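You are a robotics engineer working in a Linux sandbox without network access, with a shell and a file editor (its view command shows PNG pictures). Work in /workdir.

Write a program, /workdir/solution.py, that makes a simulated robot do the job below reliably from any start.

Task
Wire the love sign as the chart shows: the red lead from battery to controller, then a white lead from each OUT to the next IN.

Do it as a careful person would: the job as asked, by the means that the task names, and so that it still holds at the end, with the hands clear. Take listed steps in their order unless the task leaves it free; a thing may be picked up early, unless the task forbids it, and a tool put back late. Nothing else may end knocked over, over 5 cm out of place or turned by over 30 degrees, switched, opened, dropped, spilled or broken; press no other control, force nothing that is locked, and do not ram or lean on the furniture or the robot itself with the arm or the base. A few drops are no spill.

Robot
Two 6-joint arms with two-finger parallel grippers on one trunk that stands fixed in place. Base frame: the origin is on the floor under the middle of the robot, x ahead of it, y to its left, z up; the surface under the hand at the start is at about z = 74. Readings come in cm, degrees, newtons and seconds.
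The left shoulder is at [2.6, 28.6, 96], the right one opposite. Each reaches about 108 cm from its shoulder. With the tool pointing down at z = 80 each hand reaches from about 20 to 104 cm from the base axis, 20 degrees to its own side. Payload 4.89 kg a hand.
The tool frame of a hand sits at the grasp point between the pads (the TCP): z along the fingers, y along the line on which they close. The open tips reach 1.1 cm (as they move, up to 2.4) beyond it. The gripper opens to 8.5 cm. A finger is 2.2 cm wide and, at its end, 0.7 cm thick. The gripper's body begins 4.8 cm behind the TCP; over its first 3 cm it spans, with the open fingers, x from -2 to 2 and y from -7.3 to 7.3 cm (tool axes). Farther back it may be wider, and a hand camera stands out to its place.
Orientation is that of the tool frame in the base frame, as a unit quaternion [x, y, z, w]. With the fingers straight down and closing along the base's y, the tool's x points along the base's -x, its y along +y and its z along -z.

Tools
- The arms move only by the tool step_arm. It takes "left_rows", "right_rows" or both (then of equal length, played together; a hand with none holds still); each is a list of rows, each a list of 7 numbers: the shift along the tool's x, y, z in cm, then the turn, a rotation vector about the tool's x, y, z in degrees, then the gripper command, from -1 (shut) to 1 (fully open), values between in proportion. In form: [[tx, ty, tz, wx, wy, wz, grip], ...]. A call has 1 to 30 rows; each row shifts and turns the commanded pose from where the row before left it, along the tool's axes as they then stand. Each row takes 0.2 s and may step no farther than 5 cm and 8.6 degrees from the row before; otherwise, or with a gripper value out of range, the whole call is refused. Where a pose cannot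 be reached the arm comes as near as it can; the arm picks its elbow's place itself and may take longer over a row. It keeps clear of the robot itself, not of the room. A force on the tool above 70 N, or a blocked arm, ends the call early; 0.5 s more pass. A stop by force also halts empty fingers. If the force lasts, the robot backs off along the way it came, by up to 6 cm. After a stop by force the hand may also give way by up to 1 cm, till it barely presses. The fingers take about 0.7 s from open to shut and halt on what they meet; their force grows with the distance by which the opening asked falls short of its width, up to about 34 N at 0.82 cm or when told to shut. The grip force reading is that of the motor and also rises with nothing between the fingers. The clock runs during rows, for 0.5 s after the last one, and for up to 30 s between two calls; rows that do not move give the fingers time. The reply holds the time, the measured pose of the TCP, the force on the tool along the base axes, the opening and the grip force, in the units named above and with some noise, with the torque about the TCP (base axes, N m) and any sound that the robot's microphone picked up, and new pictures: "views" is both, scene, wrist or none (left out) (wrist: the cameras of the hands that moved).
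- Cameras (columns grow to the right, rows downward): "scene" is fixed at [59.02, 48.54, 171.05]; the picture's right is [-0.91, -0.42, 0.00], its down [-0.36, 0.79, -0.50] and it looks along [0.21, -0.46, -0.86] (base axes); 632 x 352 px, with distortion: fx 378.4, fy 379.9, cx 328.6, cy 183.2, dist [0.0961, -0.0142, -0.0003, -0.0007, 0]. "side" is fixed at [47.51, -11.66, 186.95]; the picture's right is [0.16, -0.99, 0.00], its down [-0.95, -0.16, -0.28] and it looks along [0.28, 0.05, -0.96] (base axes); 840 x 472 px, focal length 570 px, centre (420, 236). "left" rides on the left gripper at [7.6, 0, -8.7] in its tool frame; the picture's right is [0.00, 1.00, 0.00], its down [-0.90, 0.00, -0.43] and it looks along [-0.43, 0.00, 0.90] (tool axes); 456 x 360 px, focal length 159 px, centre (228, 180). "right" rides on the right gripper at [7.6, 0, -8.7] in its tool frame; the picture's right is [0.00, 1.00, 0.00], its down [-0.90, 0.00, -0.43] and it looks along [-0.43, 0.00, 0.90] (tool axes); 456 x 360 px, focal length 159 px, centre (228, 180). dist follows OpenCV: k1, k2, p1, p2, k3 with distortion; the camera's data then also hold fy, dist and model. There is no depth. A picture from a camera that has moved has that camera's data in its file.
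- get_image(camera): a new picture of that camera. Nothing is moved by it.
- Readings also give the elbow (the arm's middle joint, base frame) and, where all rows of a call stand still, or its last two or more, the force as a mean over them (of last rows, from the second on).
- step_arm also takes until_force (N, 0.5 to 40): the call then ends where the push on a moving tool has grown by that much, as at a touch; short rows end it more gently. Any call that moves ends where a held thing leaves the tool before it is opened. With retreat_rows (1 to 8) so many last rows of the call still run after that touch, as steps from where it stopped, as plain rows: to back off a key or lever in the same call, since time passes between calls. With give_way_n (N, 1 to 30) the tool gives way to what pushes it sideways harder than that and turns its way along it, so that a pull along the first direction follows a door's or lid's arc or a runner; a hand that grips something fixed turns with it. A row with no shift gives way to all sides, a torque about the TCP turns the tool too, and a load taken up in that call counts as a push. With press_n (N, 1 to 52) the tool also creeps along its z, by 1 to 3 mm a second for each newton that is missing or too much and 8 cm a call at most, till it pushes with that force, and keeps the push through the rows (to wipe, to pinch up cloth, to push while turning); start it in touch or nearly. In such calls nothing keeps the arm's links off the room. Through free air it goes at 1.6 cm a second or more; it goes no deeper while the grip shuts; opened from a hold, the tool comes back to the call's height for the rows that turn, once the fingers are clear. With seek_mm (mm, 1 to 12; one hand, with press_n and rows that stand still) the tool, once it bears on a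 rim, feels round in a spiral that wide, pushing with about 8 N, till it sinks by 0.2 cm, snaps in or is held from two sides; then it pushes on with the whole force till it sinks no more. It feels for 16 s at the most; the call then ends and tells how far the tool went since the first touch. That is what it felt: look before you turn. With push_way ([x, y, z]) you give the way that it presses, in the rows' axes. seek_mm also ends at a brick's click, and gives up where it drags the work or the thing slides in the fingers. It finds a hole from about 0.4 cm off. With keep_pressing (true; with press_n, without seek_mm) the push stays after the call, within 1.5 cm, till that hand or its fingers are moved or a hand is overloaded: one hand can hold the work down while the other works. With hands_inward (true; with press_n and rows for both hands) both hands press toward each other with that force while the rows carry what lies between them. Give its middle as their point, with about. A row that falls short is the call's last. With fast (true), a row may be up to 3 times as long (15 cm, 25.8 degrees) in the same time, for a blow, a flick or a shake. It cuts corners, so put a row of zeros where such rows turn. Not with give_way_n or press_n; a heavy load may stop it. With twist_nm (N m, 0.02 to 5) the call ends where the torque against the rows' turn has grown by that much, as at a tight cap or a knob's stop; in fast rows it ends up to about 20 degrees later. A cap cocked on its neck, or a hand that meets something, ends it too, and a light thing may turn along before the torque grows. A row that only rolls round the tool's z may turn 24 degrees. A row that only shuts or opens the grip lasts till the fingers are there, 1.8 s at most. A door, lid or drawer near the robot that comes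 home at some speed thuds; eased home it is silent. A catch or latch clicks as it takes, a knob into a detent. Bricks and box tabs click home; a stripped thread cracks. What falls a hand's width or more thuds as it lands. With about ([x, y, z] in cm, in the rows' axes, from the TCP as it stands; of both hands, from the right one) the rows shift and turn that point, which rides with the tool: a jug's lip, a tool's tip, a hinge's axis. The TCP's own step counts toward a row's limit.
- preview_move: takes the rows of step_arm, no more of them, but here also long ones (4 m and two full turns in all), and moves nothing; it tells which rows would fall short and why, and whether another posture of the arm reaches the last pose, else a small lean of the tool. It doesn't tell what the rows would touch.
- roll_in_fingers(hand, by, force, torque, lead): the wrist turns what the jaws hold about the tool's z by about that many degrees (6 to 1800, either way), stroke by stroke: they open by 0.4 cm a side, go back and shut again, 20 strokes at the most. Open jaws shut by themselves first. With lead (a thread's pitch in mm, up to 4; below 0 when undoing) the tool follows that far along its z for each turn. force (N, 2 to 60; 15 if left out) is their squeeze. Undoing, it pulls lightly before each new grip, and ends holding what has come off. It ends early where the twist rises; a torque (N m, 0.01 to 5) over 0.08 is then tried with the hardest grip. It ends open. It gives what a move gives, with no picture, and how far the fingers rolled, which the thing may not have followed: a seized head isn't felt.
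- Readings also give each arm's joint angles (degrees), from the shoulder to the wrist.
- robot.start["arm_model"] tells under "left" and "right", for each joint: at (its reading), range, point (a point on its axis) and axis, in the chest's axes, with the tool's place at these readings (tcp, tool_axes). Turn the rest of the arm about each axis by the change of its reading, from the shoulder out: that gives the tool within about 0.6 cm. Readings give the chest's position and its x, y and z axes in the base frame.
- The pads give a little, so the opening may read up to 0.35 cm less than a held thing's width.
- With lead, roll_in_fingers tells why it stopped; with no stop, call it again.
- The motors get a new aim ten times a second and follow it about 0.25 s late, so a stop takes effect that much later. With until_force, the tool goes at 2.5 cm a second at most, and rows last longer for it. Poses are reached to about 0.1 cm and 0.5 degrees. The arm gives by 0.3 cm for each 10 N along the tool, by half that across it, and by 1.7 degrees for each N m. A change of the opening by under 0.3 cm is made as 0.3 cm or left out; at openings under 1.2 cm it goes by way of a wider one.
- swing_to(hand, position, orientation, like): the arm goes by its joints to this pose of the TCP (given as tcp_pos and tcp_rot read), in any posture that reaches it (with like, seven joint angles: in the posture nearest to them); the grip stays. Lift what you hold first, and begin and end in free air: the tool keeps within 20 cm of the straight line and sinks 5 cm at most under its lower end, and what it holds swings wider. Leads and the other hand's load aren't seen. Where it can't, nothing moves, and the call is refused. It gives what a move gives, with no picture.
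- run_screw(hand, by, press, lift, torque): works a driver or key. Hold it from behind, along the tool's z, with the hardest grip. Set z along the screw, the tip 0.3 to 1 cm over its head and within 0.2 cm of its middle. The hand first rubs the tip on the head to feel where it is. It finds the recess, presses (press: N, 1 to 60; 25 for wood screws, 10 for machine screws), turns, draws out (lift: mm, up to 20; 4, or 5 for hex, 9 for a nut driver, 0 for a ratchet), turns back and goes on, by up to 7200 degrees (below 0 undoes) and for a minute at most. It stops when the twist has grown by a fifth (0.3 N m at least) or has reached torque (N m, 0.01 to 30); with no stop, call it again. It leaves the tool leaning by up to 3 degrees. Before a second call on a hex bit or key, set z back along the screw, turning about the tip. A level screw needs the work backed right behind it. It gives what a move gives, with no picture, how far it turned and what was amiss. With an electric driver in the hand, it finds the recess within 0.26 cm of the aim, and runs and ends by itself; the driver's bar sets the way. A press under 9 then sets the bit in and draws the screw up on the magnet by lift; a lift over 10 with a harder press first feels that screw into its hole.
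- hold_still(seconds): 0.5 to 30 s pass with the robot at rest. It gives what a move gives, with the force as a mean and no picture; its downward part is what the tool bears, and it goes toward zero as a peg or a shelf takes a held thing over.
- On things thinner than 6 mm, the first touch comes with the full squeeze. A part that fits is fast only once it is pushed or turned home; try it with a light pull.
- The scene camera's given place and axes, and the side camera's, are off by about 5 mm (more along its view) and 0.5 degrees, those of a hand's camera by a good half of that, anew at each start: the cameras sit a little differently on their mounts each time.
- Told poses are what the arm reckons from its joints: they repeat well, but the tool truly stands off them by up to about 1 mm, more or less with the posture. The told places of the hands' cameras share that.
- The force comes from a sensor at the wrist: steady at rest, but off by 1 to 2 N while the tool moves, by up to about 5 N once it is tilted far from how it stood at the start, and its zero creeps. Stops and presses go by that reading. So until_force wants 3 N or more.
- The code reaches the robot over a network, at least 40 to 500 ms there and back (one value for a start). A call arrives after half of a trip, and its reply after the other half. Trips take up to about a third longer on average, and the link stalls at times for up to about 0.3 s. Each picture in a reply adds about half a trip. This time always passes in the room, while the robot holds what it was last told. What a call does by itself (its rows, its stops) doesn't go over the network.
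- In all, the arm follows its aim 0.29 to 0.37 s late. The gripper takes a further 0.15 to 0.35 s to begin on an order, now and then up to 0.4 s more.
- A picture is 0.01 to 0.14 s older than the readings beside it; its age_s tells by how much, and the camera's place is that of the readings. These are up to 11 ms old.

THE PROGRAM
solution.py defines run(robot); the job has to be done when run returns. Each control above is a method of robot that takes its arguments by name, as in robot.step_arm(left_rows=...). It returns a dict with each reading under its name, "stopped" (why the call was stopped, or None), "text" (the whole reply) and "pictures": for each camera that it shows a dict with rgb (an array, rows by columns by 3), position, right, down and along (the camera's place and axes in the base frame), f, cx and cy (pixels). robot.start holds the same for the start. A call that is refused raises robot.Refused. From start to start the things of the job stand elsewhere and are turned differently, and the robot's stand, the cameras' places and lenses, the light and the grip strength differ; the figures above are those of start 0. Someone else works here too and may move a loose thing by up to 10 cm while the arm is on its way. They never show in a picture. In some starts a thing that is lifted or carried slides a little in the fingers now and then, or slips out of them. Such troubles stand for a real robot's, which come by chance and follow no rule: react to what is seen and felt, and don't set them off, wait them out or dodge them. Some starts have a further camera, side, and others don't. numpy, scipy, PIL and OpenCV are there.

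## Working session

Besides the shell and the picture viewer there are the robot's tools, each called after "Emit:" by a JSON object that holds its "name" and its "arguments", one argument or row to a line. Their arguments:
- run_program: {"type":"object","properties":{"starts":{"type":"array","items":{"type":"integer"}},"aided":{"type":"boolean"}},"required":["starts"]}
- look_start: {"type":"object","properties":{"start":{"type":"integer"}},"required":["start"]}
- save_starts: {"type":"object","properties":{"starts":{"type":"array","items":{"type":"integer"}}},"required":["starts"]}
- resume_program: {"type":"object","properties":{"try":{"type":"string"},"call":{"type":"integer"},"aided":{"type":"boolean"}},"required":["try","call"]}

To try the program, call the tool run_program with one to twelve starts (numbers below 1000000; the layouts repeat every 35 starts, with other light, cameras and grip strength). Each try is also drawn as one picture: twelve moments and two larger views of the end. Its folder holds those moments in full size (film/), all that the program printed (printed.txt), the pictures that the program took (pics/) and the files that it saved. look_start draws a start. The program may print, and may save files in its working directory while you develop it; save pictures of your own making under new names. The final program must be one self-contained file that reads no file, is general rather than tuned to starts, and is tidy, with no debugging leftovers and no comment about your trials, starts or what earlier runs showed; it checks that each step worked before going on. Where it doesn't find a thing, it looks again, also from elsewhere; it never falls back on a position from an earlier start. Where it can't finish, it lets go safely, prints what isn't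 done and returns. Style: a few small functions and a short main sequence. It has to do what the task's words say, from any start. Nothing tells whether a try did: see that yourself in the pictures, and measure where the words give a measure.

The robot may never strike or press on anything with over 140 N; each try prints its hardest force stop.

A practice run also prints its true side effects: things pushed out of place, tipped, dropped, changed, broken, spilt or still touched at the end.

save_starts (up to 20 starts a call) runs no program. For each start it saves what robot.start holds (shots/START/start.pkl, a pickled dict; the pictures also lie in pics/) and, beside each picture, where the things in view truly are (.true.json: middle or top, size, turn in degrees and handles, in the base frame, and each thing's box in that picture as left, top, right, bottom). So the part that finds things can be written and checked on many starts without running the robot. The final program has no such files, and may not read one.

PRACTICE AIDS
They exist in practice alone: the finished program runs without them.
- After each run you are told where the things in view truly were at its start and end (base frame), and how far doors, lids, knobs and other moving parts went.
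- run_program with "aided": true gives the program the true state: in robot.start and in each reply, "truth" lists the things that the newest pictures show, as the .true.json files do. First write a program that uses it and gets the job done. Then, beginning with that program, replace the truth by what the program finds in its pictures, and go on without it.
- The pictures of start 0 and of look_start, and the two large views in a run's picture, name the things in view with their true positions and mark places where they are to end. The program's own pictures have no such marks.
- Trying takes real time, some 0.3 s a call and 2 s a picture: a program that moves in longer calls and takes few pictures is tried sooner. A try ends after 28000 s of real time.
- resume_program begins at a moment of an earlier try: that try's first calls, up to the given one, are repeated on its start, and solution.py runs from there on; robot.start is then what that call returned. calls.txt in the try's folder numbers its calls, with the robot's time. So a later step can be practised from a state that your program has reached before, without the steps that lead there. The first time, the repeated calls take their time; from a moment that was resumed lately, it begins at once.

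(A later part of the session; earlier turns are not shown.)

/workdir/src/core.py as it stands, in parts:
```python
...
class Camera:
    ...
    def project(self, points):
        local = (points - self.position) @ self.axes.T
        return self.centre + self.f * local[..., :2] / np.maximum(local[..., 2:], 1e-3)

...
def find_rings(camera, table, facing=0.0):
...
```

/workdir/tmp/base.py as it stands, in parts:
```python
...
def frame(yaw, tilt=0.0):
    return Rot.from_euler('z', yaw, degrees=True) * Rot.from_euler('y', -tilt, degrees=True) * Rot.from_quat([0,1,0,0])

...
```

Emit:
{"name": "run_program", "arguments": {
  "starts": [4,10,13,17,21,25,32,33]
}}

```text
start 4: the program ran to its end; ended at 54 s after 39 calls; force stops 0; side effects: none; picture: runs/007_start4/film.png
truly, at the start (base frame, cm): red lead middle [73.6, 10.6, 74.4]; red plug middle [74.7, 25.5, 74.7], turned -8.0 degrees; red plug middle [71.4, -4.1, 74.7], turned 174.0 degrees; white lead middle [75.4, 18.5, 74.3]; white plug middle [72.8, 33.2, 74.7], turned -168.0 degrees; white plug middle [79.1, 4.0, 74.7], turned 12.0 degrees; white lead middle [66.9, 8.6, 74.3]; white plug middle [66.5, 23.6, 74.7], turned 0.0 degrees; white plug middle [66.3, -6.3, 74.7], turned 180.0 degrees; white lead middle [80.2, -33.0, 74.3]; white plug middle [81.9, -18.2, 74.7], turned 176.0 degrees; white plug middle [79.6, -47.9, 74.7], turned -4.0 degrees; white lead middle [79.1, -22.1, 74.3]; white plug middle [78.2, -7.2, 74.7], turned 1.0 degrees; white plug middle [79.0, -37.0, 74.7], turned -179.0 degrees; neon e letter middle [89.1, -37.8, 82.2], turned -93.0 degrees
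truly, at the end (base frame, cm): red lead middle [73.6, 10.6, 74.4]; red plug middle [74.7, 25.5, 74.7], turned -8.0 degrees; red plug middle [71.4, -4.1, 74.7], turned 174.0 degrees; white lead middle [75.4, 18.5, 74.3]; white plug middle [72.8, 33.2, 74.7], turned -168.0 degrees; white plug middle [79.1, 4.0, 74.7], turned 12.0 degrees; white lead middle [66.9, 8.6, 74.3]; white plug middle [66.5, 23.6, 74.7], turned 0.0 degrees; white plug middle [66.3, -6.3, 74.7], turned 180.0 degrees; white lead middle [80.2, -33.0, 74.3]; white plug middle [81.9, -18.2, 74.7], turned 176.0 degrees; white plug middle [79.6, -47.9, 74.7], turned -4.0 degrees; white lead middle [79.1, -22.1, 74.3]; white plug middle [78.2, -7.2, 74.7], turned 1.0 degrees; white plug middle [79.0, -37.0, 74.7], turned -179.0 degrees

start 10: the program ran to its end; ended at 55 s after 39 calls; force stops 0; side effects: none; picture: runs/007_start10/film.png
truly, at the start (base frame, cm): red lead middle [79.0, 23.6, 74.4]; red plug middle [79.6, 38.5, 74.7], turned -4.0 degrees; red plug middle [77.4, 8.8, 74.7], turned 176.0 degrees; white lead middle [71.7, 27.9, 74.4]; white plug middle [75.2, 42.4, 74.7], turned 168.0 degrees; white plug middle [69.1, 13.2, 74.7], turned -12.0 degrees; white lead middle [63.6, 15.6, 74.3]; white plug middle [67.1, 30.1, 74.7], turned -15.0 degrees; white plug middle [59.2, 1.3, 74.7], turned 165.0 degrees; white lead middle [63.1, -20.0, 74.4]; white plug middle [63.6, -5.1, 74.7], turned 180.0 degrees; white plug middle [63.6, -34.9, 74.7], turned 0.0 degrees; white lead middle [75.6, -16.7, 74.3]; white plug middle [70.8, -2.6, 74.7], turned 17.0 degrees; white plug middle [79.6, -31.1, 74.7], turned -163.0 degrees; neon v letter middle [89.3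, -24.5, 82.1], turned -90.0 degrees
truly, at the end (base frame, cm): red lead middle [79.0, 23.6, 74.4]; red plug middle [79.6, 38.5, 74.7], turned -4.0 degrees; red plug middle [77.4, 8.8, 74.7], turned 176.0 degrees; white lead middle [71.7, 27.9, 74.4]; white plug middle [75.2, 42.4, 74.7], turned 168.0 degrees; white plug middle [69.1, 13.2, 74.7], turned -12.0 degrees; white lead middle [63.6, 15.6, 74.3]; white plug middle [67.1, 30.1, 74.7], turned -15.0 degrees; white plug middle [59.2, 1.3, 74.7], turned 165.0 degrees; white lead middle [63.1, -20.0, 74.4]; white plug middle [63.6, -5.1, 74.7], turned 180.0 degrees; white plug middle [63.6, -34.9, 74.7], turned 0.0 degrees; white lead middle [75.6, -16.7, 74.3]; white plug middle [70.8, -2.6, 74.7], turned 17.0 degrees; white plug middle [79.6, -31.1, 74.7], turned -163.0 degrees

start 13: the program ran to its end; ended at 58 s after 39 calls; force stops 0; side effects: none; picture: runs/007_start13/film.png
truly, at the start (base frame, cm): red lead middle [78.4, 18.4, 74.3]; red plug middle [76.9, 33.2, 74.7], turned 4.0 degrees; red plug middle [78.9, 3.4, 74.7], turned -176.0 degrees; white lead middle [74.7, 11.6, 74.4]; white plug middle [79.7, 25.6, 74.7], turned 162.0 degrees; white plug middle [70.7, -2.8, 74.7], turned -18.0 degrees; white lead middle [68.8, 20.2, 74.3]; white plug middle [72.1, 34.7, 74.7], turned -15.0 degrees; white plug middle [64.6, 5.8, 74.7], turned 165.0 degrees; white lead middle [74.6, -20.2, 74.4]; white plug middle [75.9, -5.4, 74.7], turned 177.0 degrees; white plug middle [74.3, -35.2, 74.7], turned -3.0 degrees; white lead middle [78.0, -30.9, 74.3]; white plug middle [79.4, -16.1, 74.7], turned -7.0 degrees; white plug middle [75.7, -45.7, 74.7], turned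 173.0 degrees; neon v letter middle [89.3, -24.5, 82.1], turned -90.0 degrees
truly, at the end (base frame, cm): red lead middle [78.4, 18.4, 74.3]; red plug middle [76.9, 33.2, 74.7], turned 4.0 degrees; red plug middle [78.9, 3.4, 74.7], turned -176.0 degrees; white lead middle [74.7, 11.6, 74.4]; white plug middle [79.7, 25.6, 74.7], turned 162.0 degrees; white plug middle [70.7, -2.8, 74.7], turned -18.0 degrees; white lead middle [68.8, 20.2, 74.3]; white plug middle [72.1, 34.7, 74.7], turned -15.0 degrees; white plug middle [64.6, 5.8, 74.7], turned 165.0 degrees; white lead middle [74.6, -20.2, 74.4]; white plug middle [75.9, -5.4, 74.7], turned 177.0 degrees; white plug middle [74.3, -35.2, 74.7], turned -3.0 degrees; white lead middle [78.0, -30.9, 74.3]; white plug middle [79.4, -16.1, 74.7], turned -7.0 degrees; white plug middle [75.7, -45.7, 74.7], turned 173.0 degrees

start 17: the program ran to its end; ended at 53 s after 39 calls; force stops 0; side effects: none; picture: runs/007_start17/film.png
truly, at the start (base frame, cm): red lead middle [82.6, 23.3, 74.3]; red plug middle [84.6, 38.0, 74.7], turned -6.0 degrees; red plug middle [80.8, 8.6, 74.7], turned -177.0 degrees; white lead middle [73.5, 9.8, 74.3]; white plug middle [70.7, 24.5, 74.7], turned -167.0 degrees; white plug middle [77.4, -4.6, 74.7], turned 13.0 degrees; white lead middle [73.1, 20.6, 74.5]; white plug middle [72.9, 35.4, 74.7], turned 2.0 degrees; white plug middle [70.1, 6.0, 74.7], turned 165.0 degrees; white lead middle [75.6, -36.6, 74.4]; white plug middle [78.2, -21.9, 74.7], turned 172.0 degrees; white plug middle [74.0, -51.4, 74.7], turned -8.0 degrees; white lead middle [66.1, -19.9, 74.3]; white plug middle [62.3, -5.5, 74.7], turned 13.0 degrees; white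 plug middle [68.9, -34.6, 74.7], turned -167.0 degrees; neon e letter middle [86.9, -42.8, 82.2], turned -88.0 degrees
truly, at the end (base frame, cm): red lead middle [82.6, 23.3, 74.3]; red plug middle [84.6, 38.0, 74.7], turned -6.0 degrees; red plug middle [80.8, 8.6, 74.7], turned -177.0 degrees; white lead middle [73.5, 9.8, 74.3]; white plug middle [70.7, 24.5, 74.7], turned -167.0 degrees; white plug middle [77.4, -4.6, 74.7], turned 13.0 degrees; white lead middle [73.1, 20.6, 74.5]; white plug middle [72.9, 35.4, 74.7], turned 2.0 degrees; white plug middle [70.1, 6.0, 74.7], turned 165.0 degrees; white lead middle [75.6, -36.6, 74.4]; white plug middle [78.2, -21.9, 74.7], turned 172.0 degrees; white plug middle [74.0, -51.4, 74.7], turned -8.0 degrees; white lead middle [66.1, -19.9, 74.3]; white plug middle [62.3, -5.5, 74.7], turned 13.0 degrees; white plug middle [68.9, -34.6, 74.7], turned -167.0 degrees

start 21: the program ran to its end; ended at 57 s after 39 calls; force stops 0; side effects: none; picture: runs/007_start21/film.png
truly, at the start (base frame, cm): red lead middle [84.3, 18.3, 74.4]; red plug middle [80.9, 32.8, 74.7], turned 11.0 degrees; red plug middle [86.8, 3.5, 74.7], turned -169.0 degrees; white lead middle [74.1, 21.0, 74.3]; white plug middle [73.9, 35.9, 74.7], turned -177.0 degrees; white plug middle [75.4, 6.1, 74.7], turned 3.0 degrees; white lead middle [72.3, 13.2, 74.3]; white plug middle [72.9, 28.1, 74.7], turned -4.0 degrees; white plug middle [70.8, -1.7, 74.7], turned 176.0 degrees; white lead middle [83.2, -23.1, 74.4]; white plug middle [86.6, -8.6, 74.7], turned 169.0 degrees; white plug middle [80.7, -37.8, 74.7], turned -11.0 degrees; white lead middle [67.7, -21.4, 74.3]; white plug middle [66.7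, -6.5, 74.7], turned 2.0 degrees; white plug middle [67.8, -36.3, 74.7], turned -178.0 degrees; sign battery middle [92.5, 34.1, 76.6], turned -77.0 degrees
truly, at the end (base frame, cm): red lead middle [84.3, 18.3, 74.4]; red plug middle [80.9, 32.8, 74.7], turned 11.0 degrees; red plug middle [86.8, 3.5, 74.7], turned -169.0 degrees; white lead middle [74.1, 21.0, 74.3]; white plug middle [73.9, 35.9, 74.7], turned -177.0 degrees; white plug middle [75.4, 6.1, 74.7], turned 3.0 degrees; white lead middle [72.3, 13.2, 74.3]; white plug middle [72.9, 28.1, 74.7], turned -4.0 degrees; white plug middle [70.8, -1.7, 74.7], turned 176.0 degrees; white lead middle [83.2, -23.1, 74.4]; white plug middle [86.6, -8.6, 74.7], turned 169.0 degrees; white plug middle [80.7, -37.8, 74.7], turned -11.0 degrees; white lead middle [67.7, -21.4, 74.3]; white plug middle [66.7, -6.5, 74.7], turned 2.0 degrees; white plug middle [67.8, -36.3, 74.7], turned -178.0 degrees

start 25: the program ran to its end; ended at 67 s after 39 calls; force stops 0; side effects: none; picture: runs/007_start25/film.png
truly, at the start (base frame, cm): red lead middle [79.4, 10.6, 74.3]; red plug middle [79.7, 25.5, 74.7], turned 3.0 degrees; red plug middle [78.2, -4.3, 74.7], turned 177.0 degrees; white lead middle [81.9, 30.0, 74.4]; white plug middle [85.2, 44.5, 74.7], turned 171.0 degrees; white plug middle [77.2, 15.9, 74.7], turned -36.0 degrees; white lead middle [63.8, 25.3, 74.3]; white plug middle [61.0, 40.0, 74.7], turned 9.0 degrees; white plug middle [65.7, 10.5, 74.7], turned -171.0 degrees; white lead middle [67.2, -17.5, 74.4]; white plug middle [72.5, -3.5, 74.7], turned 161.0 degrees; white plug middle [62.8, -31.7, 74.7], turned -19.0 degrees; white lead middle [68.6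, -28.3, 74.3]; white plug middle [70.8, -13.5, 74.7], turned -10.0 degrees; white plug middle [65.5, -42.9, 74.7], turned 170.0 degrees; sign battery middle [89.2, 28.0, 76.6], turned -90.0 degrees
truly, at the end (base frame, cm): red lead middle [79.4, 10.6, 74.3]; red plug middle [79.7, 25.5, 74.7], turned 3.0 degrees; red plug middle [78.2, -4.3, 74.7], turned 177.0 degrees; white lead middle [81.9, 30.0, 74.4]; white plug middle [85.2, 44.5, 74.7], turned 171.0 degrees; white plug middle [77.2, 15.9, 74.7], turned -36.0 degrees; white lead middle [63.8, 25.3, 74.3]; white plug middle [61.0, 40.0, 74.7], turned 9.0 degrees; white plug middle [65.7, 10.5, 74.7], turned -171.0 degrees; white lead middle [67.2, -17.5, 74.4]; white plug middle [72.5, -3.5, 74.7], turned 161.0 degrees; white plug middle [62.8, -31.7, 74.7], turned -19.0 degrees; white lead middle [68.6, -28.3, 74.3]; white plug middle [70.8, -13.5, 74.7], turned -10.0 degrees; white plug middle [65.5, -42.9, 74.7], turned 170.0 degrees

start 32: the program ran to its end; ended at 66 s after 39 calls; force stops 0; side effects: none; picture: runs/007_start32/film.png
truly, at the start (base frame, cm): red lead middle [82.0, 21.7, 74.4]; red plug middle [78.3, 36.1, 74.7], turned 13.0 degrees; red plug middle [84.8, 7.0, 74.7], turned -167.0 degrees; white lead middle [74.1, 16.0, 74.4]; white plug middle [74.3, 30.9, 74.7], turned -179.0 degrees; white plug middle [75.0, 1.1, 74.7], turned 1.0 degrees; white lead middle [70.0, 2.9, 74.3]; white plug middle [70.8, 17.8, 74.7], turned -5.0 degrees; white plug middle [68.3, -11.9, 74.7], turned 175.0 degrees; white lead middle [79.1, -37.7, 74.5]; white plug middle [70.8, -25.7, 74.7], turned -127.0 degrees; white plug middle [82.9, -51.9, 74.7],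 turned 6.0 degrees; white lead middle [79.4, -27.0, 74.3]; white plug middle [79.6, -12.1, 74.7], turned -3.0 degrees; white plug middle [78.1, -41.9, 74.7], turned 177.0 degrees
truly, at the end (base frame, cm): red lead middle [82.0, 21.7, 74.4]; red plug middle [78.3, 36.1, 74.7], turned 13.0 degrees; red plug middle [84.8, 7.0, 74.7], turned -167.0 degrees; white lead middle [74.1, 16.0, 74.4]; white plug middle [74.3, 30.9, 74.7], turned -179.0 degrees; white plug middle [75.0, 1.1, 74.7], turned 1.0 degrees; white lead middle [70.0, 2.9, 74.3]; white plug middle [70.8, 17.8, 74.7], turned -5.0 degrees; white plug middle [68.3, -11.9, 74.7], turned 175.0 degrees; white lead middle [79.1, -37.7, 74.5]; white plug middle [70.8, -25.7, 74.7], turned -127.0 degrees; white plug middle [82.9, -51.9, 74.7], turned 6.0 degrees; white lead middle [79.4, -27.0, 74.3]; white plug middle [79.6, -12.1, 74.7], turned -3.0 degrees; white plug middle [78.1, -41.9, 74.7], turned 177.0 degrees

start 33: the program ran to its end; ended at 53 s after 39 calls; force stops 0; side effects: none; picture: runs/007_start33/film.png
truly, at the start (base frame, cm): red lead middle [81.0, 15.3, 74.4]; red plug middle [78.1, 29.9, 74.7], turned 9.0 degrees; red plug middle [83.0, 0.5, 74.7], turned -170.0 degrees; white lead middle [78.0, 33.5, 74.4]; white plug middle [83.3, 47.4, 74.7], turned 161.0 degrees; white plug middle [73.8, 19.2, 74.7], turned -18.0 degrees; white lead middle [68.9, 24.6, 74.3]; white plug middle [66.9, 39.4, 74.7], turned 6.0 degrees; white plug middle [69.9, 9.7, 74.7], turned -174.0 degrees; white lead middle [79.1, -21.0, 74.4]; white plug middle [78.8, -6.1, 74.7], turned -177.0 degrees; white plug middle [80.4, -35.9, 74.7], turned 3.0 degrees; white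 lead middle [74.1, -22.6, 74.3]; white plug middle [73.4, -7.7, 74.7], turned 1.0 degrees; white plug middle [73.8, -37.5, 74.7], turned -179.0 degrees
truly, at the end (base frame, cm): red lead middle [81.0, 15.3, 74.4]; red plug middle [78.1, 29.9, 74.7], turned 9.0 degrees; red plug middle [83.0, 0.5, 74.7], turned -170.0 degrees; white lead middle [78.0, 33.5, 74.4]; white plug middle [83.3, 47.4, 74.7], turned 161.0 degrees; white plug middle [73.8, 19.2, 74.7], turned -18.0 degrees; white lead middle [68.9, 24.6, 74.3]; white plug middle [66.9, 39.4, 74.7], turned 6.0 degrees; white plug middle [69.9, 9.7, 74.7], turned -174.0 degrees; white lead middle [79.1, -21.0, 74.4]; white plug middle [78.8, -6.1, 74.7], turned -177.0 degrees; white plug middle [80.4, -35.9, 74.7], turned 3.0 degrees; white lead middle [74.1, -22.6, 74.3]; white plug middle [73.4, -7.7, 74.7], turned 1.0 degrees; white plug middle [73.8, -37.5, 74.7], turned -179.0 degrees
```

```bash
cd /workdir; ls runs; ls runs/006_start15/pics | tr '\n' ' '
```

```text
003_start0
004_start0
005_start0
006_start15
007_start10
007_start13
007_start17
007_start21
007_start25
007_start32
007_start33
007_start4
000_left.json 000_left.png 000_right.json 000_right.png 000_scene.json 000_scene.png 000_side.json 000_side.png 004_left.json 004_left.png 006_left.json 006_left.png 009_left.json 009_left.png 011_left.json 011_left.png 014_left.json 014_left.png 016_left.json 016_left.png 018_left.json 018_left.png 021_left.json 021_left.png 023_left.json 023_left.png 027_right.json 027_right.png 030_right.json 030_right.png 032_right.json 032_right.png 035_right.json 035_right.png 037_right.json 037_right.png 039_right.json 039_right.png 042_right.json 042_right.png 044_right.json 044_right.png 047_right.json 047_right.png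 049_left.json 049_left.png 
```

```bash
cd /workdir; cat > tmp/util.py <<'EOF'
import json, glob, os, re, sys, numpy as np, cv2
sys.path.insert(0,'/workdir/src')
def load(run, side=None):
    out=[]
    for f in sorted(glob.glob(run+'/pics/*.png')):
        n=os.path.basename(f)[:-4]
        if n.startswith('000') or not n.endswith(('left','right')): continue
        if side and not n.endswith(side): continue
        d=json.load(open(f[:-4]+'.json')); d['rgb']=cv2.imread(f)[...,::-1].copy(); d['name']=n; d['side']=n.split('_')[1]
        out.append(d)
    return out
def truth(start):
    th={}
    for f in glob.glob(f'/workdir/shots/{start}/pics/*.true.json'):
        for t in json.load(open(f))['things']: th[(t['name'],tuple(t['centre']))]=t
    return list(th.values())
def sheet(ims,cols,path,scale=1):
    ims=[cv2.resize(i,None,fx=scale,fy=scale,interpolation=cv2.INTER_CUBIC if scale>1 else cv2.INTER_AREA) for i in ims]
    while len(ims)%cols: ims.append(ims[0]*0)
    cv2.imwrite(path,np.vstack([np.hstack(ims[i:i+cols]) for i in range(0,len(ims),cols)])[...,::-1])
EOF
cat > tmp/cal.py <<'EOF'
from util import *
from core import *
def calibrate(pics, zknown=None):
    points,sights=[],[]
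    for p in pics:
        cam=Camera(p,np.zeros(6))
        for pt,red,pix in find_rings(cam,74.0):
            if np.linalg.norm(pt-cam.position)>32: continue
            near=[i for i,q in enumerate(points) if np.linalg.norm(q-pt)<2]
            if not near: points.append(pt)
            sights.append((p,near[0] if near else len(points)-1,pix))
    def res(x):
        P=np.c_[x[7:].reshape(-1,2),np.full(len(points),x[6])]
        cams={id(p):Camera(p,x[:6]) for p in pics}
        e=[(cams[id(p)].project(P[i])-pix)/.25 for p,i,pix in sights]
        return np.r_[np.ravel(e),x[:3]/.25,x[3:6]/.3,(x[6]-76.3)/(0.02 if zknown else 2)]
    s=least_squares(res,np.r_[np.zeros(6),76.3,np.array(points)[:,:2].ravel()],loss='soft_l1')
    return s.x[:6],s.x[6],s.x[7:].reshape(-1,2),np.sqrt(np.mean(s.fun[:-7]**2))*.25,len(sights),np.sqrt(np.diag(np.linalg.inv(s.jac.T@s.jac)))[:7]
if __name__=='__main__':
  np.set_printoptions(linewidth=200,suppress=True)
  for run in sorted(glob.glob('/workdir/runs/00[67]*')):
    for side in ('left','right'):
        pics=load(run,side)
        for zk in (None,):
            m,z,P,rms,n,sd=calibrate(pics[:6],zk)
            P=P[np.argsort(-P[:,1])]
            print(run[-7:],side[0],m.round(2),round(z,2),round(rms,2),n,'x',np.median(P[:,0]).round(2),'y',np.median((P[:,1]+50)%6.5).round(2),'pitch',np.median(np.diff(P[:,1])).round(3))
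  print(sd.round(3))
EOF
cd tmp; python3 cal.py
cat > map1.py <<'EOF'
from util import *
from core import *
from cal import calibrate
ims=[]
for run in sorted(glob.glob('/workdir/runs/00[67]*')):
    xs=np.arange(95,52,-.15); ys=np.arange(60,-70,-.15)
    G=np.stack(np.broadcast_arrays(xs[:,None],ys[None,:],74.5),-1)
    best=np.zeros(G.shape[:2]); out=np.zeros(G.shape,np.uint8)
    for side in ('left','right'):
        pics=load(run,side); m=calibrate(pics[:6])[0]
        for p in pics[6:9]:
            c=Camera(p,m); uv=c.project(G).astype(np.float32)
            im=cv2.remap(c.rgb,uv,None,cv2.INTER_CUBIC)
            q=(uv[...,0]>1)*(uv[...,0]<454)*(uv[...,1]>1)*(uv[...,1]<200)/np.linalg.norm(G-c.position,axis=-1)
            out[q>best]=im[q>best]; best=np.maximum(best,q)
    ims.append(out)
sheet(ims,2,'/workdir/tmp/b.png')
EOF
python3 map1.py
```

```text
start15 l [ 0.2  -0.09 -0.13  0.01  0.04 -0.02] 76.31 0.07 20 x 85.04 y 2.62 pitch -6.512
start15 r [-0.15  0.07  0.06  0.01  0.21 -0.03] 76.16 0.15 27 x 84.96 y 2.65 pitch -6.494
start10 l [ 0.02 -0.23  0.09 -0.27  0.25 -0.01] 76.22 0.09 22 x 85.01 y 2.72 pitch -6.51
start10 r [-0.23 -0.29 -0.2   0.06 -0.02 -0.06] 76.18 0.04 26 x 84.97 y 2.68 pitch -6.505
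start13 l [ 0.28  0.06 -0.52 -0.22  0.12  0.06] 76.18 0.08 22 x 85.04 y 2.73 pitch -6.52
start13 r [ 0.26 -0.04  0.02  0.32 -0.1  -0.03] 76.22 0.11 27 x 84.94 y 2.69 pitch -6.497
start17 l [ 0.16 -0.38  0.18  0.47  0.57  0.13] 76.15 0.42 18 x 84.97 y 4.16 pitch -6.529
start17 r [ 0.1   0.05 -0.38  0.02  0.08  0.01] 76.2 0.08 29 x 85.04 y 4.19 pitch -6.488
start21 l [-0.33 -0.09 -0.11  0.09 -0.13  0.03] 76.17 0.07 26 x 89.92 y 1.22 pitch -6.509
start21 r [-0.01 -0.25  0.18  0.15 -0.19 -0.22] 76.37 0.1 24 x 89.88 y 1.2 pitch -6.537
start25 l [-0.12 -0.08  0.5   0.03 -0.06  0.01] 76.19 0.06 20 x 84.98 y 2.82 pitch -6.506
start25 r [ 0.08  0.19 -0.37 -0.1  -0.   -0.13] 76.29 0.13 28 x 84.96 y 2.75 pitch -6.507
start32 l [ 0.17 -0.   -0.04  0.15 -0.12 -0.18] 76.07 0.07 18 x 90.06 y 4.26 pitch -6.507
start32 r [-0.13 -0.01 -0.13  0.15  0.01 -0.15] 76.25 0.12 29 x 90.04 y 4.28 pitch -6.498
start33 l [ 0.01  0.11  0.33 -0.13 -0.17  0.04] 76.27 0.09 25 x 89.98 y 1.12 pitch -6.498
start33 r [-0.37 -0.3  -0.4   0.3  -0.11  0.11] 76.25 0.1 25 x 89.99 y 1.17 pitch -6.508
_start4 l [ 0.31 -0.01 -0.67  0.21  0.17  0.19] 76.24 0.06 21 x 84.97 y 2.83 pitch -6.499
_start4 r [ 0.11 -0.14  0.84  0.34  0.07  0.07] 76.25 0.09 26 x 84.96 y 2.81 pitch -6.504
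[0.05  0.071 0.051 0.099 0.106 0.073 0.074]
```

View /workdir/tmp/b.png

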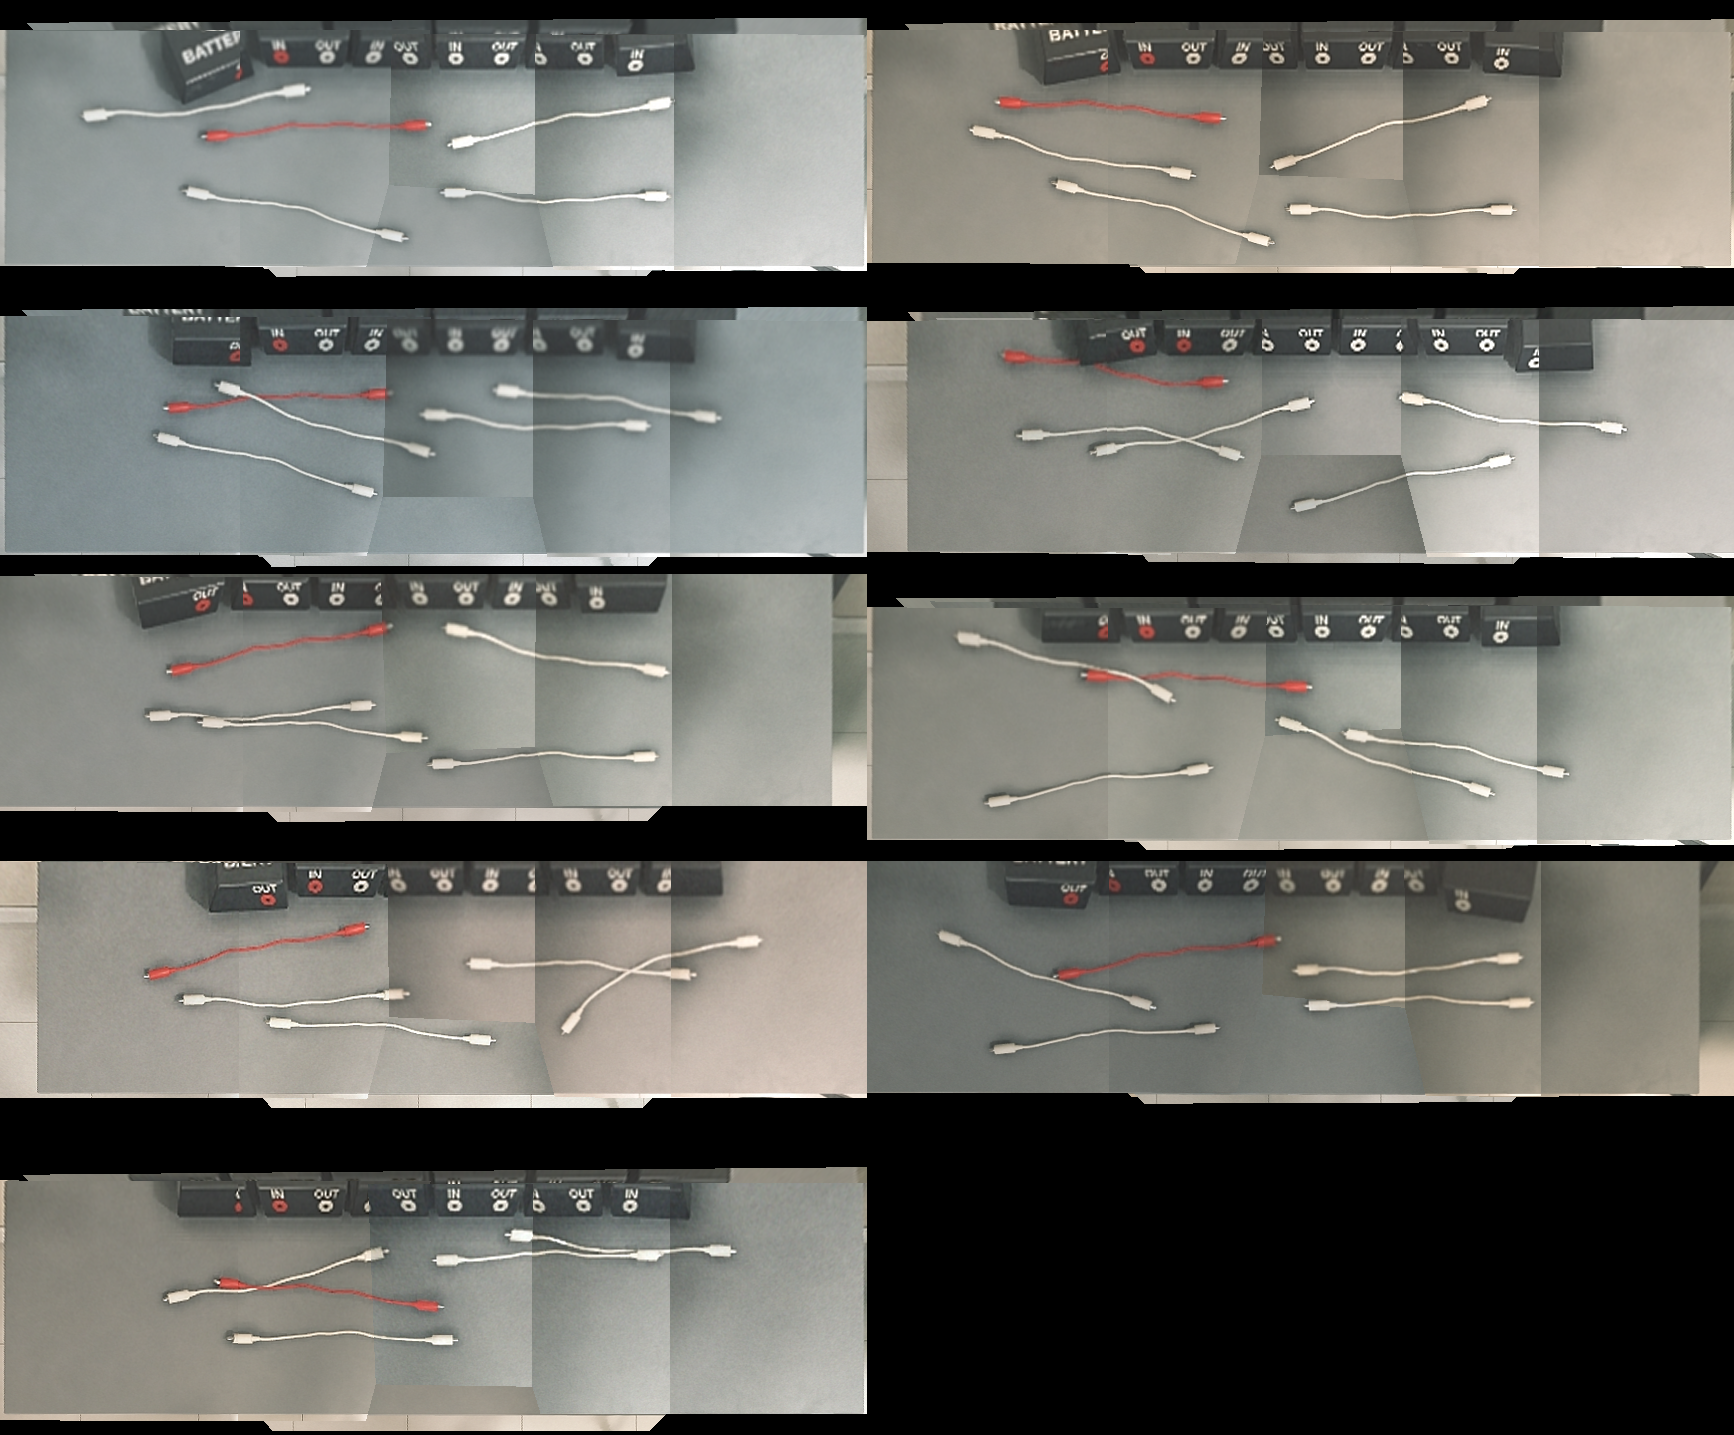

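```bash
cd /workdir
cat > solution.py <<'EOF'
"""Wire the love sign: the red lead from battery to controller, then a white lead from each OUT to the next IN."""
from collections import namedtuple
from itertools import product

import cv2
import numpy as np
from scipy.optimize import least_squares
from scipy.spatial.transform import Rotation

# Lengths are in cm, angles in degrees, forces in newtons.
TABLE_GUESS = 74.0
BOX_WIDTH, BOX_HEIGHT, LETTER_SETBACK, LETTER_HEIGHT = 11.8, 5.2, 6.0, 24.0
SOCKET_HEIGHT, SOCKET_PITCH, RING_RADIUS = 2.2, 6.5, 1.0
PLUG_RADIUS, PLUG_HALF, PIN_LENGTH, PLUG_TAIL = 0.7, 1.5, 1.0, 2.5
CORD_RADIUS, CORD_LENGTH = 0.22, 25.0
ARM_LENGTH, ARM_OFFSET, WRIST_LINK, WRIST_TO_TCP = 79.5, 13.3, 10.0, 24.2
FULL_OPENING, TIP_DEPTH = 8.5, 2.47
LEAN = 5.0
HOLD_BACK = 0.35
CELL, CORD_STEP = 0.125, 0.5
UP = np.array([0.0, 0.0, 1.0])

Plug = namedtuple("Plug", "point yaw score")
Ring = namedtuple("Ring", "point red pixel")


def heading(yaw):
    yaw = np.radians(yaw)
    return np.stack([np.cos(yaw), np.sin(yaw), 0 * yaw], -1)


def bearing(vector):
    return np.degrees(np.arctan2(vector[..., 1], vector[..., 0]))


def wrap(angle):
    return (angle + 180.0) % 360.0 - 180.0


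def gap(a, b):
    return np.linalg.norm((a - b)[..., :2], axis=-1)


def placed(offsets, point, yaw):
    """Points given as (ahead, left) of a place on the table, in the base frame."""
    return point + offsets[..., :1] * heading(yaw) + offsets[..., 1:2] * heading(yaw + 90.0)


def lattice(ahead, left):
    return np.array(list(product(ahead, left)), float)


# ---------------------------------------------------------------- seeing

class Camera:
    """A hand camera's picture, with its pose corrected by the mount's error."""

    def __init__(self, picture, mount):
        axes = np.array([picture["right"], picture["down"], picture["along"]], float)
        self.picture, self.rgb = picture, picture["rgb"]
        self.position = np.asarray(picture["position"], float) + mount[:3] @ axes
        self.axes = Rotation.from_rotvec(mount[3:], degrees=True).as_matrix() @ axes
        self.f, self.centre = picture["f"], np.array([picture["cx"], picture["cy"]]) - 0.5

    def project(self, points):
        local = (points - self.position) @ self.axes.T
        return self.centre + self.f * local[..., :2] / np.maximum(local[..., 2:], 1e-3)

    def meet(self, pixels, point, normal):
        rays = ((pixels - self.centre) / self.f) @ self.axes[:2] + self.axes[2]
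        return self.position + rays * ((point - self.position) @ normal / (rays @ normal))[..., None]


def ring_centre(camera, outline, level, facing):
    """The middle of an outline, if it is a circle of a socket ring's size on an upright face."""
    rough = camera.meet(outline.mean(0), level * UP, UP)
    if not 0 < (rough - camera.position) @ camera.axes[2] < 60:
        return None
    edge = camera.meet(outline, rough, heading(facing))
    flat = np.c_[edge @ heading(facing + 90.0), edge[:, 2]].astype(np.float32)
    middle, sizes, _ = cv2.fitEllipse(flat)
    if min(sizes) < 1.6 * RING_RADIUS or max(sizes) > 2.6 * RING_RADIUS:
        return None
    if abs(cv2.contourArea(flat) / (np.pi * sizes[0] * sizes[1] / 4) - 1) > 0.03:
        return None
    return (rough @ heading(facing)) * heading(facing) + middle[0] * heading(facing + 90.0) + middle[1] * UP


def find_rings(camera, level, facing=0.0):
    """The empty sockets in a picture: bright rings with a dark hole, at the given height."""
    zoom, found, rings = 3, [], []
    bright = cv2.resize(camera.rgb[..., 0], None, fx=zoom, fy=zoom, interpolation=cv2.INTER_CUBIC)
    for threshold in range(55, 200, 15):
        contours, tree = cv2.findContours((bright > threshold).astype(np.uint8), cv2.RETR_CCOMP, cv2.CHAIN_APPROX_NONE)
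        for contour, (_, _, child, parent) in zip(contours, tree[0] if contours else []):
            if parent >= 0 or child < 0 or not 30 < len(contour) < 500:
                continue
            if not 0.02 < cv2.contourArea(contours[child]) / cv2.contourArea(contour) < 0.2:
                continue
            outline = (contour[:, 0] + 0.5) / zoom - 0.5
            centre = ring_centre(camera, outline, level, facing)
            if centre is not None:
                u, v = np.round(0.65 * outline + 0.35 * outline.mean(0)).astype(int).T
                colour = np.median(camera.rgb[v, u], 0)
                found.append([*camera.project(centre), colour[1] < 0.7 * colour[0]])
    found = np.array(found)
    while len(found):
        same = gap(found, found[0]) < 3
        pixel, red = np.median(found[same, :2], 0), found[same, 2].mean() > 0.5
        rings.append(Ring(camera.meet(pixel, level * UP, UP), red, pixel))
        found = found[~same]
    return rings


class Row:
    """The line of the boxes' front faces, with the sockets in order from the battery's OUT on."""

    def __init__(self, sockets):
        self.sockets = np.array(sockets)
        inner = self.sockets[1:-1]
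        self.facing = np.median([bearing(a - b) for a, b in zip(inner, inner[4:])]) - 90.0
        self.inward, self.left = heading(self.facing), heading(self.facing + 90.0)
        self.face = np.median(inner @ self.inward)
        self.level = np.median(inner[:, 2])
        self.table = self.level - SOCKET_HEIGHT

    def depth(self, points):
        return self.face - points @ self.inward

    def beside(self, points, margin):
        reach = (BOX_WIDTH + SOCKET_PITCH) / 2 + margin
        along = points @ self.left
        return (along < self.sockets[0] @ self.left + reach) & (along > self.sockets[-1] @ self.left - reach)

    def hides(self, points, eye):
        share = self.depth(eye) / np.maximum(self.depth(eye) - self.depth(points), 1e-3)
        crossing = eye + (points - eye) * share[..., None]
        return (self.depth(points) < 0.1) & (self.beside(points, 0.5) | self.beside(crossing, 0.5))

    def blocks(self, points):
        depth, height = self.depth(points), points[..., 2] - self.table
        inside = (depth < 0.3) & (height < BOX_HEIGHT + 0.3) | (depth < -LETTER_SETBACK) & (height < LETTER_HEIGHT)
        return bool(np.any(inside & self.beside(points, 1.0)))


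class Map:
    """The table seen from above: how strongly each cell looks like a red or a white lead."""

    def __init__(self, cameras, row, height=0.5):
        middle = row.sockets.mean(0)
        self.corner = np.array([middle[0] - 38.0, middle[1] - 72.0, row.table + height])
        cells = self.corner + CELL * np.moveaxis(np.mgrid[:int(52 / CELL), :int(144 / CELL), :1][..., 0], 0, -1)
        nearest = np.full(cells.shape[:2], np.inf)
        self.layers = {red: np.zeros(cells.shape[:2], np.float32) for red in (True, False)}
        for camera in cameras:
            pixels = camera.project(cells).astype(np.float32)
            above_fingers = (pixels > 0).all(-1) & (pixels < [camera.rgb.shape[1] - 1, camera.centre[1] + 12]).all(-1)
            distance = np.linalg.norm(cells - camera.position, axis=-1)
            better = above_fingers & ~row.hides(cells, camera.position) & (distance < nearest)
            nearest[better] = distance[better]
            view = cv2.remap(camera.rgb, pixels, None, cv2.INTER_CUBIC, borderMode=cv2.BORDER_REPLICATE)
            for red, layer in self.contrast(view).items():
                self.layers[red][better] = layer[better]
        self.seen = np.isfinite(nearest)
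        self.clutter = np.maximum(*self.layers.values())

    @staticmethod
    def contrast(view):
        ground = cv2.medianBlur(view, int(5.5 / CELL) | 1).astype(np.float32) + 1
        view = cv2.GaussianBlur(view.astype(np.float32), None, 0.6) + 1
        disc = cv2.getStructuringElement(cv2.MORPH_ELLIPSE, (int(3.0 / CELL) | 1,) * 2)
        grey = np.maximum(ground[..., 1], cv2.morphologyEx(view[..., 1], cv2.MORPH_OPEN, disc))
        red = ground[..., 1] / ground[..., 0] - view[..., 1] / view[..., 0]
        return {True: np.clip((red - 0.06) / 0.25, 0, 1), False: np.clip((view[..., 1] / grey - 1.05) / 0.22, 0, 1)}

    def sample(self, layer, points):
        index = ((points - self.corner)[..., 1::-1] / CELL).astype(np.float32)
        values = cv2.remap(layer.astype(np.float32, copy=False), index.reshape(-1, index.shape[-2], 2), None, cv2.INTER_LINEAR)
        return values.reshape(index.shape[:-1])

    def fit_plug(self, layer, point, yaw):
        """Slide and turn the outline of a plug until it lies best on the layer."""
        spots = lattice(np.arange(-3.6, 3.7, 0.15), np.arange(-1.125, 1.2, 0.15))
        ahead, aside = spots[:, 0], np.abs(spots[:, 1])
        body = (np.abs(ahead) < PLUG_HALF) & (aside < PLUG_RADIUS)
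        tail = (ahead < -PLUG_HALF) & (aside < np.where(ahead > -PLUG_TAIL, 0.3, CORD_RADIUS))
        pin = (ahead > PLUG_HALF) & (ahead < PLUG_HALF + PIN_LENGTH + 0.2) & (aside < 0.4)
        weights = np.where(body | tail, 1.0, np.where(pin, 0.0, np.where(np.abs(ahead) > 2.4, -0.3, -0.7)))
        weights /= weights[weights > 0].sum()
        moves = np.array(list(product((0, -1, 1), repeat=3)), float)
        for size in (0.3, 0.3, 0.2, 0.2, 0.1, 0.1, 0.05, 0.05, 0.025):
            points, yaws = placed(size * moves, point, yaw), yaw + 30 * size * moves[:, 2]
            scores = self.sample(layer, placed(spots, points[:, None], yaws[:, None])) @ weights
            point, yaw = points[scores.argmax()], yaws[scores.argmax()]
        return Plug(point, wrap(yaw), scores.max())

    def plugs(self, red):
        layer = self.layers[red]
        disc = cv2.getStructuringElement(cv2.MORPH_ELLIPSE, (int(1.3 / CELL) | 1,) * 2).astype(np.float32)
        solid = cv2.GaussianBlur(cv2.filter2D(layer, -1, disc / disc.sum()), None, 0.4 / CELL)
        peaks = np.argwhere((solid > 0.55) & (solid == cv2.dilate(solid, disc.astype(np.uint8))))
        fits = [self.fit_plug(layer, self.corner + CELL * np.r_[peak, 0], yaw)
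                for peak in peaks for yaw in np.arange(0.0, 360.0, 60.0)]
        plugs = []
        for fit in sorted(fits, key=lambda fit: -fit.score):
            if fit.score > 0.55 and all(gap(fit.point, plug.point) > 1.3 for plug in plugs):
                plugs.append(fit)
        return plugs

    def trace(self, red, start, ends):
        """Follow the cord from one plug; gives its path and which of the other plugs it runs into, if any."""
        layer = cv2.GaussianBlur(self.layers[red], None, 0.1 / CELL)
        paths = (start.point - PLUG_TAIL * heading(start.yaw))[None, None]
        yaws, costs = np.array([start.yaw + 180.0]), np.zeros(1)
        turns = np.array([0.0, -5.0, 5.0, -11.0, 11.0, -18.0, 18.0])
        best, loose = (12.0, None, None), paths[0]
        for count in range(1, int(1.15 * CORD_LENGTH / CORD_STEP)):
            yaws = (yaws[:, None] + turns).ravel()
            points = np.repeat(paths[:, -1], len(turns), 0) + CORD_STEP * heading(yaws)
            strength = self.sample(layer, points)
            costs = (costs[:, None] + (turns / 25) ** 2).ravel() + (1 - strength) ** 2
            order = np.argsort(costs)
            keys = np.round(points[order, :2] / 0.3) @ [1e6, 1e3] + np.round(yaws[order] % 360 / 10)
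            keep = order[np.sort(np.unique(keys, return_index=True)[1])[:500]]
            paths = np.concatenate([paths[keep // len(turns)], points[keep, None]], 1)
            yaws, costs = yaws[keep], costs[keep]
            if strength[keep[0]] > 0.4 and costs[0] < 8.0:
                loose = paths[0]
            for end in ends:
                miss = gap(paths[:, -1], end.point - PLUG_TAIL * heading(end.yaw))
                total = costs + (miss / 0.4) ** 2 + (wrap(yaws - end.yaw) / 25) ** 2
                total += ((count * CORD_STEP - CORD_LENGTH) / 1.5) ** 2
                if total.min() < best[0]:
                    best = (total.min(), paths[total.argmin()], end)
        self.last_cost = best[0]
        return (best[1], best[2]) if best[2] else (loose, None)
EOF
cat > tmp/det1.py <<'EOF'
from util import *
sys.path.insert(0,'/workdir')
from solution import *
from cal import calibrate
import time
ims=[]
for run in sorted(glob.glob('/workdir/runs/00[67]*')):
    st=int(run.split('start')[1]); cams=[]
    for side in ('left','right'):
        pics=load(run,side); m,z=calibrate(pics[:6])[:2]
        if side=='left':
            rings=sorted(find_rings(Camera(pics[0],m),z),key=lambda r:-r.point[1]); print(st,len(rings),[int(r.red) for r in rings],end=' ')
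        cams+=[Camera(p,m) for p in pics[6:9]]
    if len(rings)!=10: 
        rings=[Ring(np.array([85.,19.2-6.5*i,76.2]),0,0) for i in range(10)]
    row=Row([r.point for r in rings]); print(round(row.facing,2),round(row.face,2))
    t=time.time(); M=Map(cams,row); t1=time.time()
    im=np.stack([M.clutter,M.layers[False],M.layers[False]+.3*~M.seen],-1); im=(np.clip(im,0,1)*200).astype(np.uint8).copy()
    px=lambda p:tuple(np.round((p-M.corner)[1::-1]/CELL).astype(int).tolist())
    T=[t_ for t_ in truth(st) if 'plug' in t_['name']]
    s=''
    for red in (True,False):
        P=M.plugs(red)
        for p in P:
            tt=min(T,key=lambda q:gap(np.array(q['centre']),p.point)); e=np.array(tt['centre'])-p.point
            path,end=M.trace(red,p,[q for q in P if q is not p])
            s+=' (%.1f,%.1f,%d s%.2f c%.1f)'%(e@heading(p.yaw),e@heading(p.yaw+90),round((tt['yaw']+90-p.yaw+90)%180-90),p.score,M.last_cost)
            cv2.arrowedLine(im,px(p.point),px(p.point+4*heading(p.yaw)),(0,255,0),1,tipLength=.3)
            cv2.polylines(im,[np.array([px(q) for q in path])],False,(0,160,255) if end else (255,255,0),1)
    print(s,'t %.1f %.1f'%(t1-t,time.time()-t1))
    ims.append(im[::-1,::-1][60:390,100:1030])
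sheet(ims,2,'/workdir/tmp/b.png')
EOF
cd tmp; python3 det1.py
```

```text
15 10 [1, 1, 0, 0, 0, 0, 0, 0, 0, 0] -0.24 85.02
 (0.2,0.1,1 s0.80 c1.1) (-0.1,0.1,2 s0.78 c0.8) (0.2,-0.1,0 s0.91 c0.7) (-0.1,0.1,0 s0.89 c1.0) (0.1,0.1,0 s0.88 c0.8) (0.2,0.1,1 s0.87 c1.7) (0.0,-0.0,0 s0.85 c2.0) (0.1,-0.0,-3 s0.85 c2.1) (-0.2,0.1,0 s0.82 c2.1) (-0.2,-0.1,0 s0.81 c0.7) t 0.5 0.7
10 10 [1, 1, 0, 0, 0, 0, 0, 0, 0, 0] 0.02 84.9
 (-0.1,-0.0,0 s0.78 c1.1) (0.0,0.1,2 s0.76 c1.0) (0.1,-0.1,0 s0.93 c0.8) (0.1,0.0,0 s0.91 c1.7) (-0.1,-0.0,-1 s0.91 c1.7) (-0.0,0.0,0 s0.90 c2.0) (-0.2,0.0,0 s0.90 c1.0) (0.1,0.0,2 s0.90 c1.9) (0.1,0.0,0 s0.87 c1.9) (-0.1,0.1,2 s0.84 c1.8) t 0.5 0.7
13 10 [1, 1, 0, 0, 0, 0, 0, 0, 0, 0] 0.16 85.17
 (0.0,0.1,0 s0.76 c2.8) (0.2,-0.1,1 s0.75 c2.7) (6.5,-1.2,-19 s0.56 c12.0) (-0.2,1.8,-30 s0.55 c12.0) (0.0,0.1,0 s0.92 c1.4) (0.0,0.0,-1 s0.90 c0.7) (-0.1,0.0,-1 s0.89 c1.3) (-0.0,-0.0,0 s0.88 c0.9) (0.1,0.0,1 s0.87 c0.9) (-0.1,0.1,0 s0.86 c1.1) (0.0,-0.0,0 s0.84 c1.1) (0.1,0.1,0 s0.80 c1.0) t 0.5 1.0
17 9 [1, 1, 0, 0, 0, 0, 0, 0, 0] 0.0 85.0
 (-0.3,-0.0,-2 s0.79 c7.3) (0.2,0.1,3 s0.68 c6.8) (-0.1,-0.0,0 s0.93 c1.6) (-0.2,-0.1,2 s0.92 c0.8) (-0.1,-0.0,0 s0.91 c1.8) (0.2,-0.1,-1 s0.90 c1.0) (-0.0,0.1,1 s0.90 c1.6) (0.3,-0.0,0 s0.89 c2.1) (0.5,-0.1,0 s0.88 c1.2) (-0.1,0.1,1 s0.86 c1.7) t 0.5 0.8
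21 10 [1, 1, 0, 0, 0, 0, 0, 0, 0, 0] -0.11 89.82
 (0.0,-0.1,-1 s0.79 c0.9) (0.3,0.0,-2 s0.78 c1.4) (0.1,0.2,0 s0.91 c1.4) (-0.0,-0.1,0 s0.91 c1.7) (-0.1,0.1,1 s0.90 c3.8) (-0.2,0.0,0 s0.90 c0.9) (-0.0,-0.1,-2 s0.88 c3.5) (-0.2,0.2,-1 s0.82 c1.8) (0.0,0.1,0 s0.79 c0.9) (0.2,-0.1,1 s0.77 c1.5) t 0.5 0.8
25 9 [1, 1, 0, 0, 0, 0, 0, 0, 0] 0.0 85.0
 (0.0,0.1,8 s0.77 c3.4) (0.1,0.0,1 s0.75 c3.5) (-0.0,0.0,-1 s0.91 c0.9) (0.0,-0.0,-6 s0.90 c1.4) (0.1,0.0,0 s0.89 c2.0) (0.1,0.1,0 s0.88 c1.3) (0.0,0.0,0 s0.87 c1.9) (-0.1,0.1,0 s0.85 c1.1) (-0.1,-0.0,0 s0.83 c2.0) (-0.1,0.1,2 s0.81 c1.0) t 0.5 0.8
32 10 [1, 1, 0, 0, 0, 0, 0, 0, 0, 0] -0.15 90.03
 (0.0,0.0,1 s0.84 c1.3) (-0.0,-0.0,0 s0.79 c1.1) (-0.0,-0.0,-1 s0.92 c2.1) (-0.0,0.1,0 s0.91 c1.1) (0.1,0.1,0 s0.91 c1.4) (-0.0,-0.1,0 s0.90 c0.7) (-0.1,-0.0,1 s0.90 c2.3) (0.0,-0.1,-3 s0.89 c1.9) (0.1,-0.0,-1 s0.89 c1.8) (-0.1,-0.1,0 s0.88 c0.9) t 0.5 0.7
33 10 [1, 1, 0, 0, 0, 0, 0, 0, 0, 0] -0.01 90.14
 (0.1,0.0,0 s0.82 c0.9) (0.0,0.0,2 s0.77 c0.8) (-0.4,-11.2,10 s0.56 c12.0) (0.1,-0.0,0 s0.94 c0.8) (-0.2,-0.0,1 s0.91 c1.2) (0.0,-0.1,-1 s0.90 c0.7) (-0.1,0.1,0 s0.90 c1.3) (-0.2,0.1,0 s0.89 c0.8) (-0.1,-0.0,0 s0.87 c0.7) (-0.2,0.1,0 s0.86 c1.5) (0.1,-0.0,1 s0.86 c1.8) t 0.5 1.0
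4 10 [1, 1, 0, 0, 0, 0, 0, 0, 0, 0] 0.03 84.89
 (0.1,0.0,2 s0.83 c1.3) (-0.0,-0.0,-1 s0.82 c1.3) (0.1,0.1,1 s0.93 c1.9) (-0.0,-0.0,-1 s0.92 c3.9) (-0.1,0.0,0 s0.89 c1.1) (0.2,0.0,0 s0.87 c3.8) (0.2,-0.1,0 s0.86 c1.9) (0.0,-0.0,-1 s0.86 c1.9) (-0.0,-0.1,0 s0.82 c2.0) (-0.0,-0.0,-2 s0.80 c0.7) t 0.5 0.7
```

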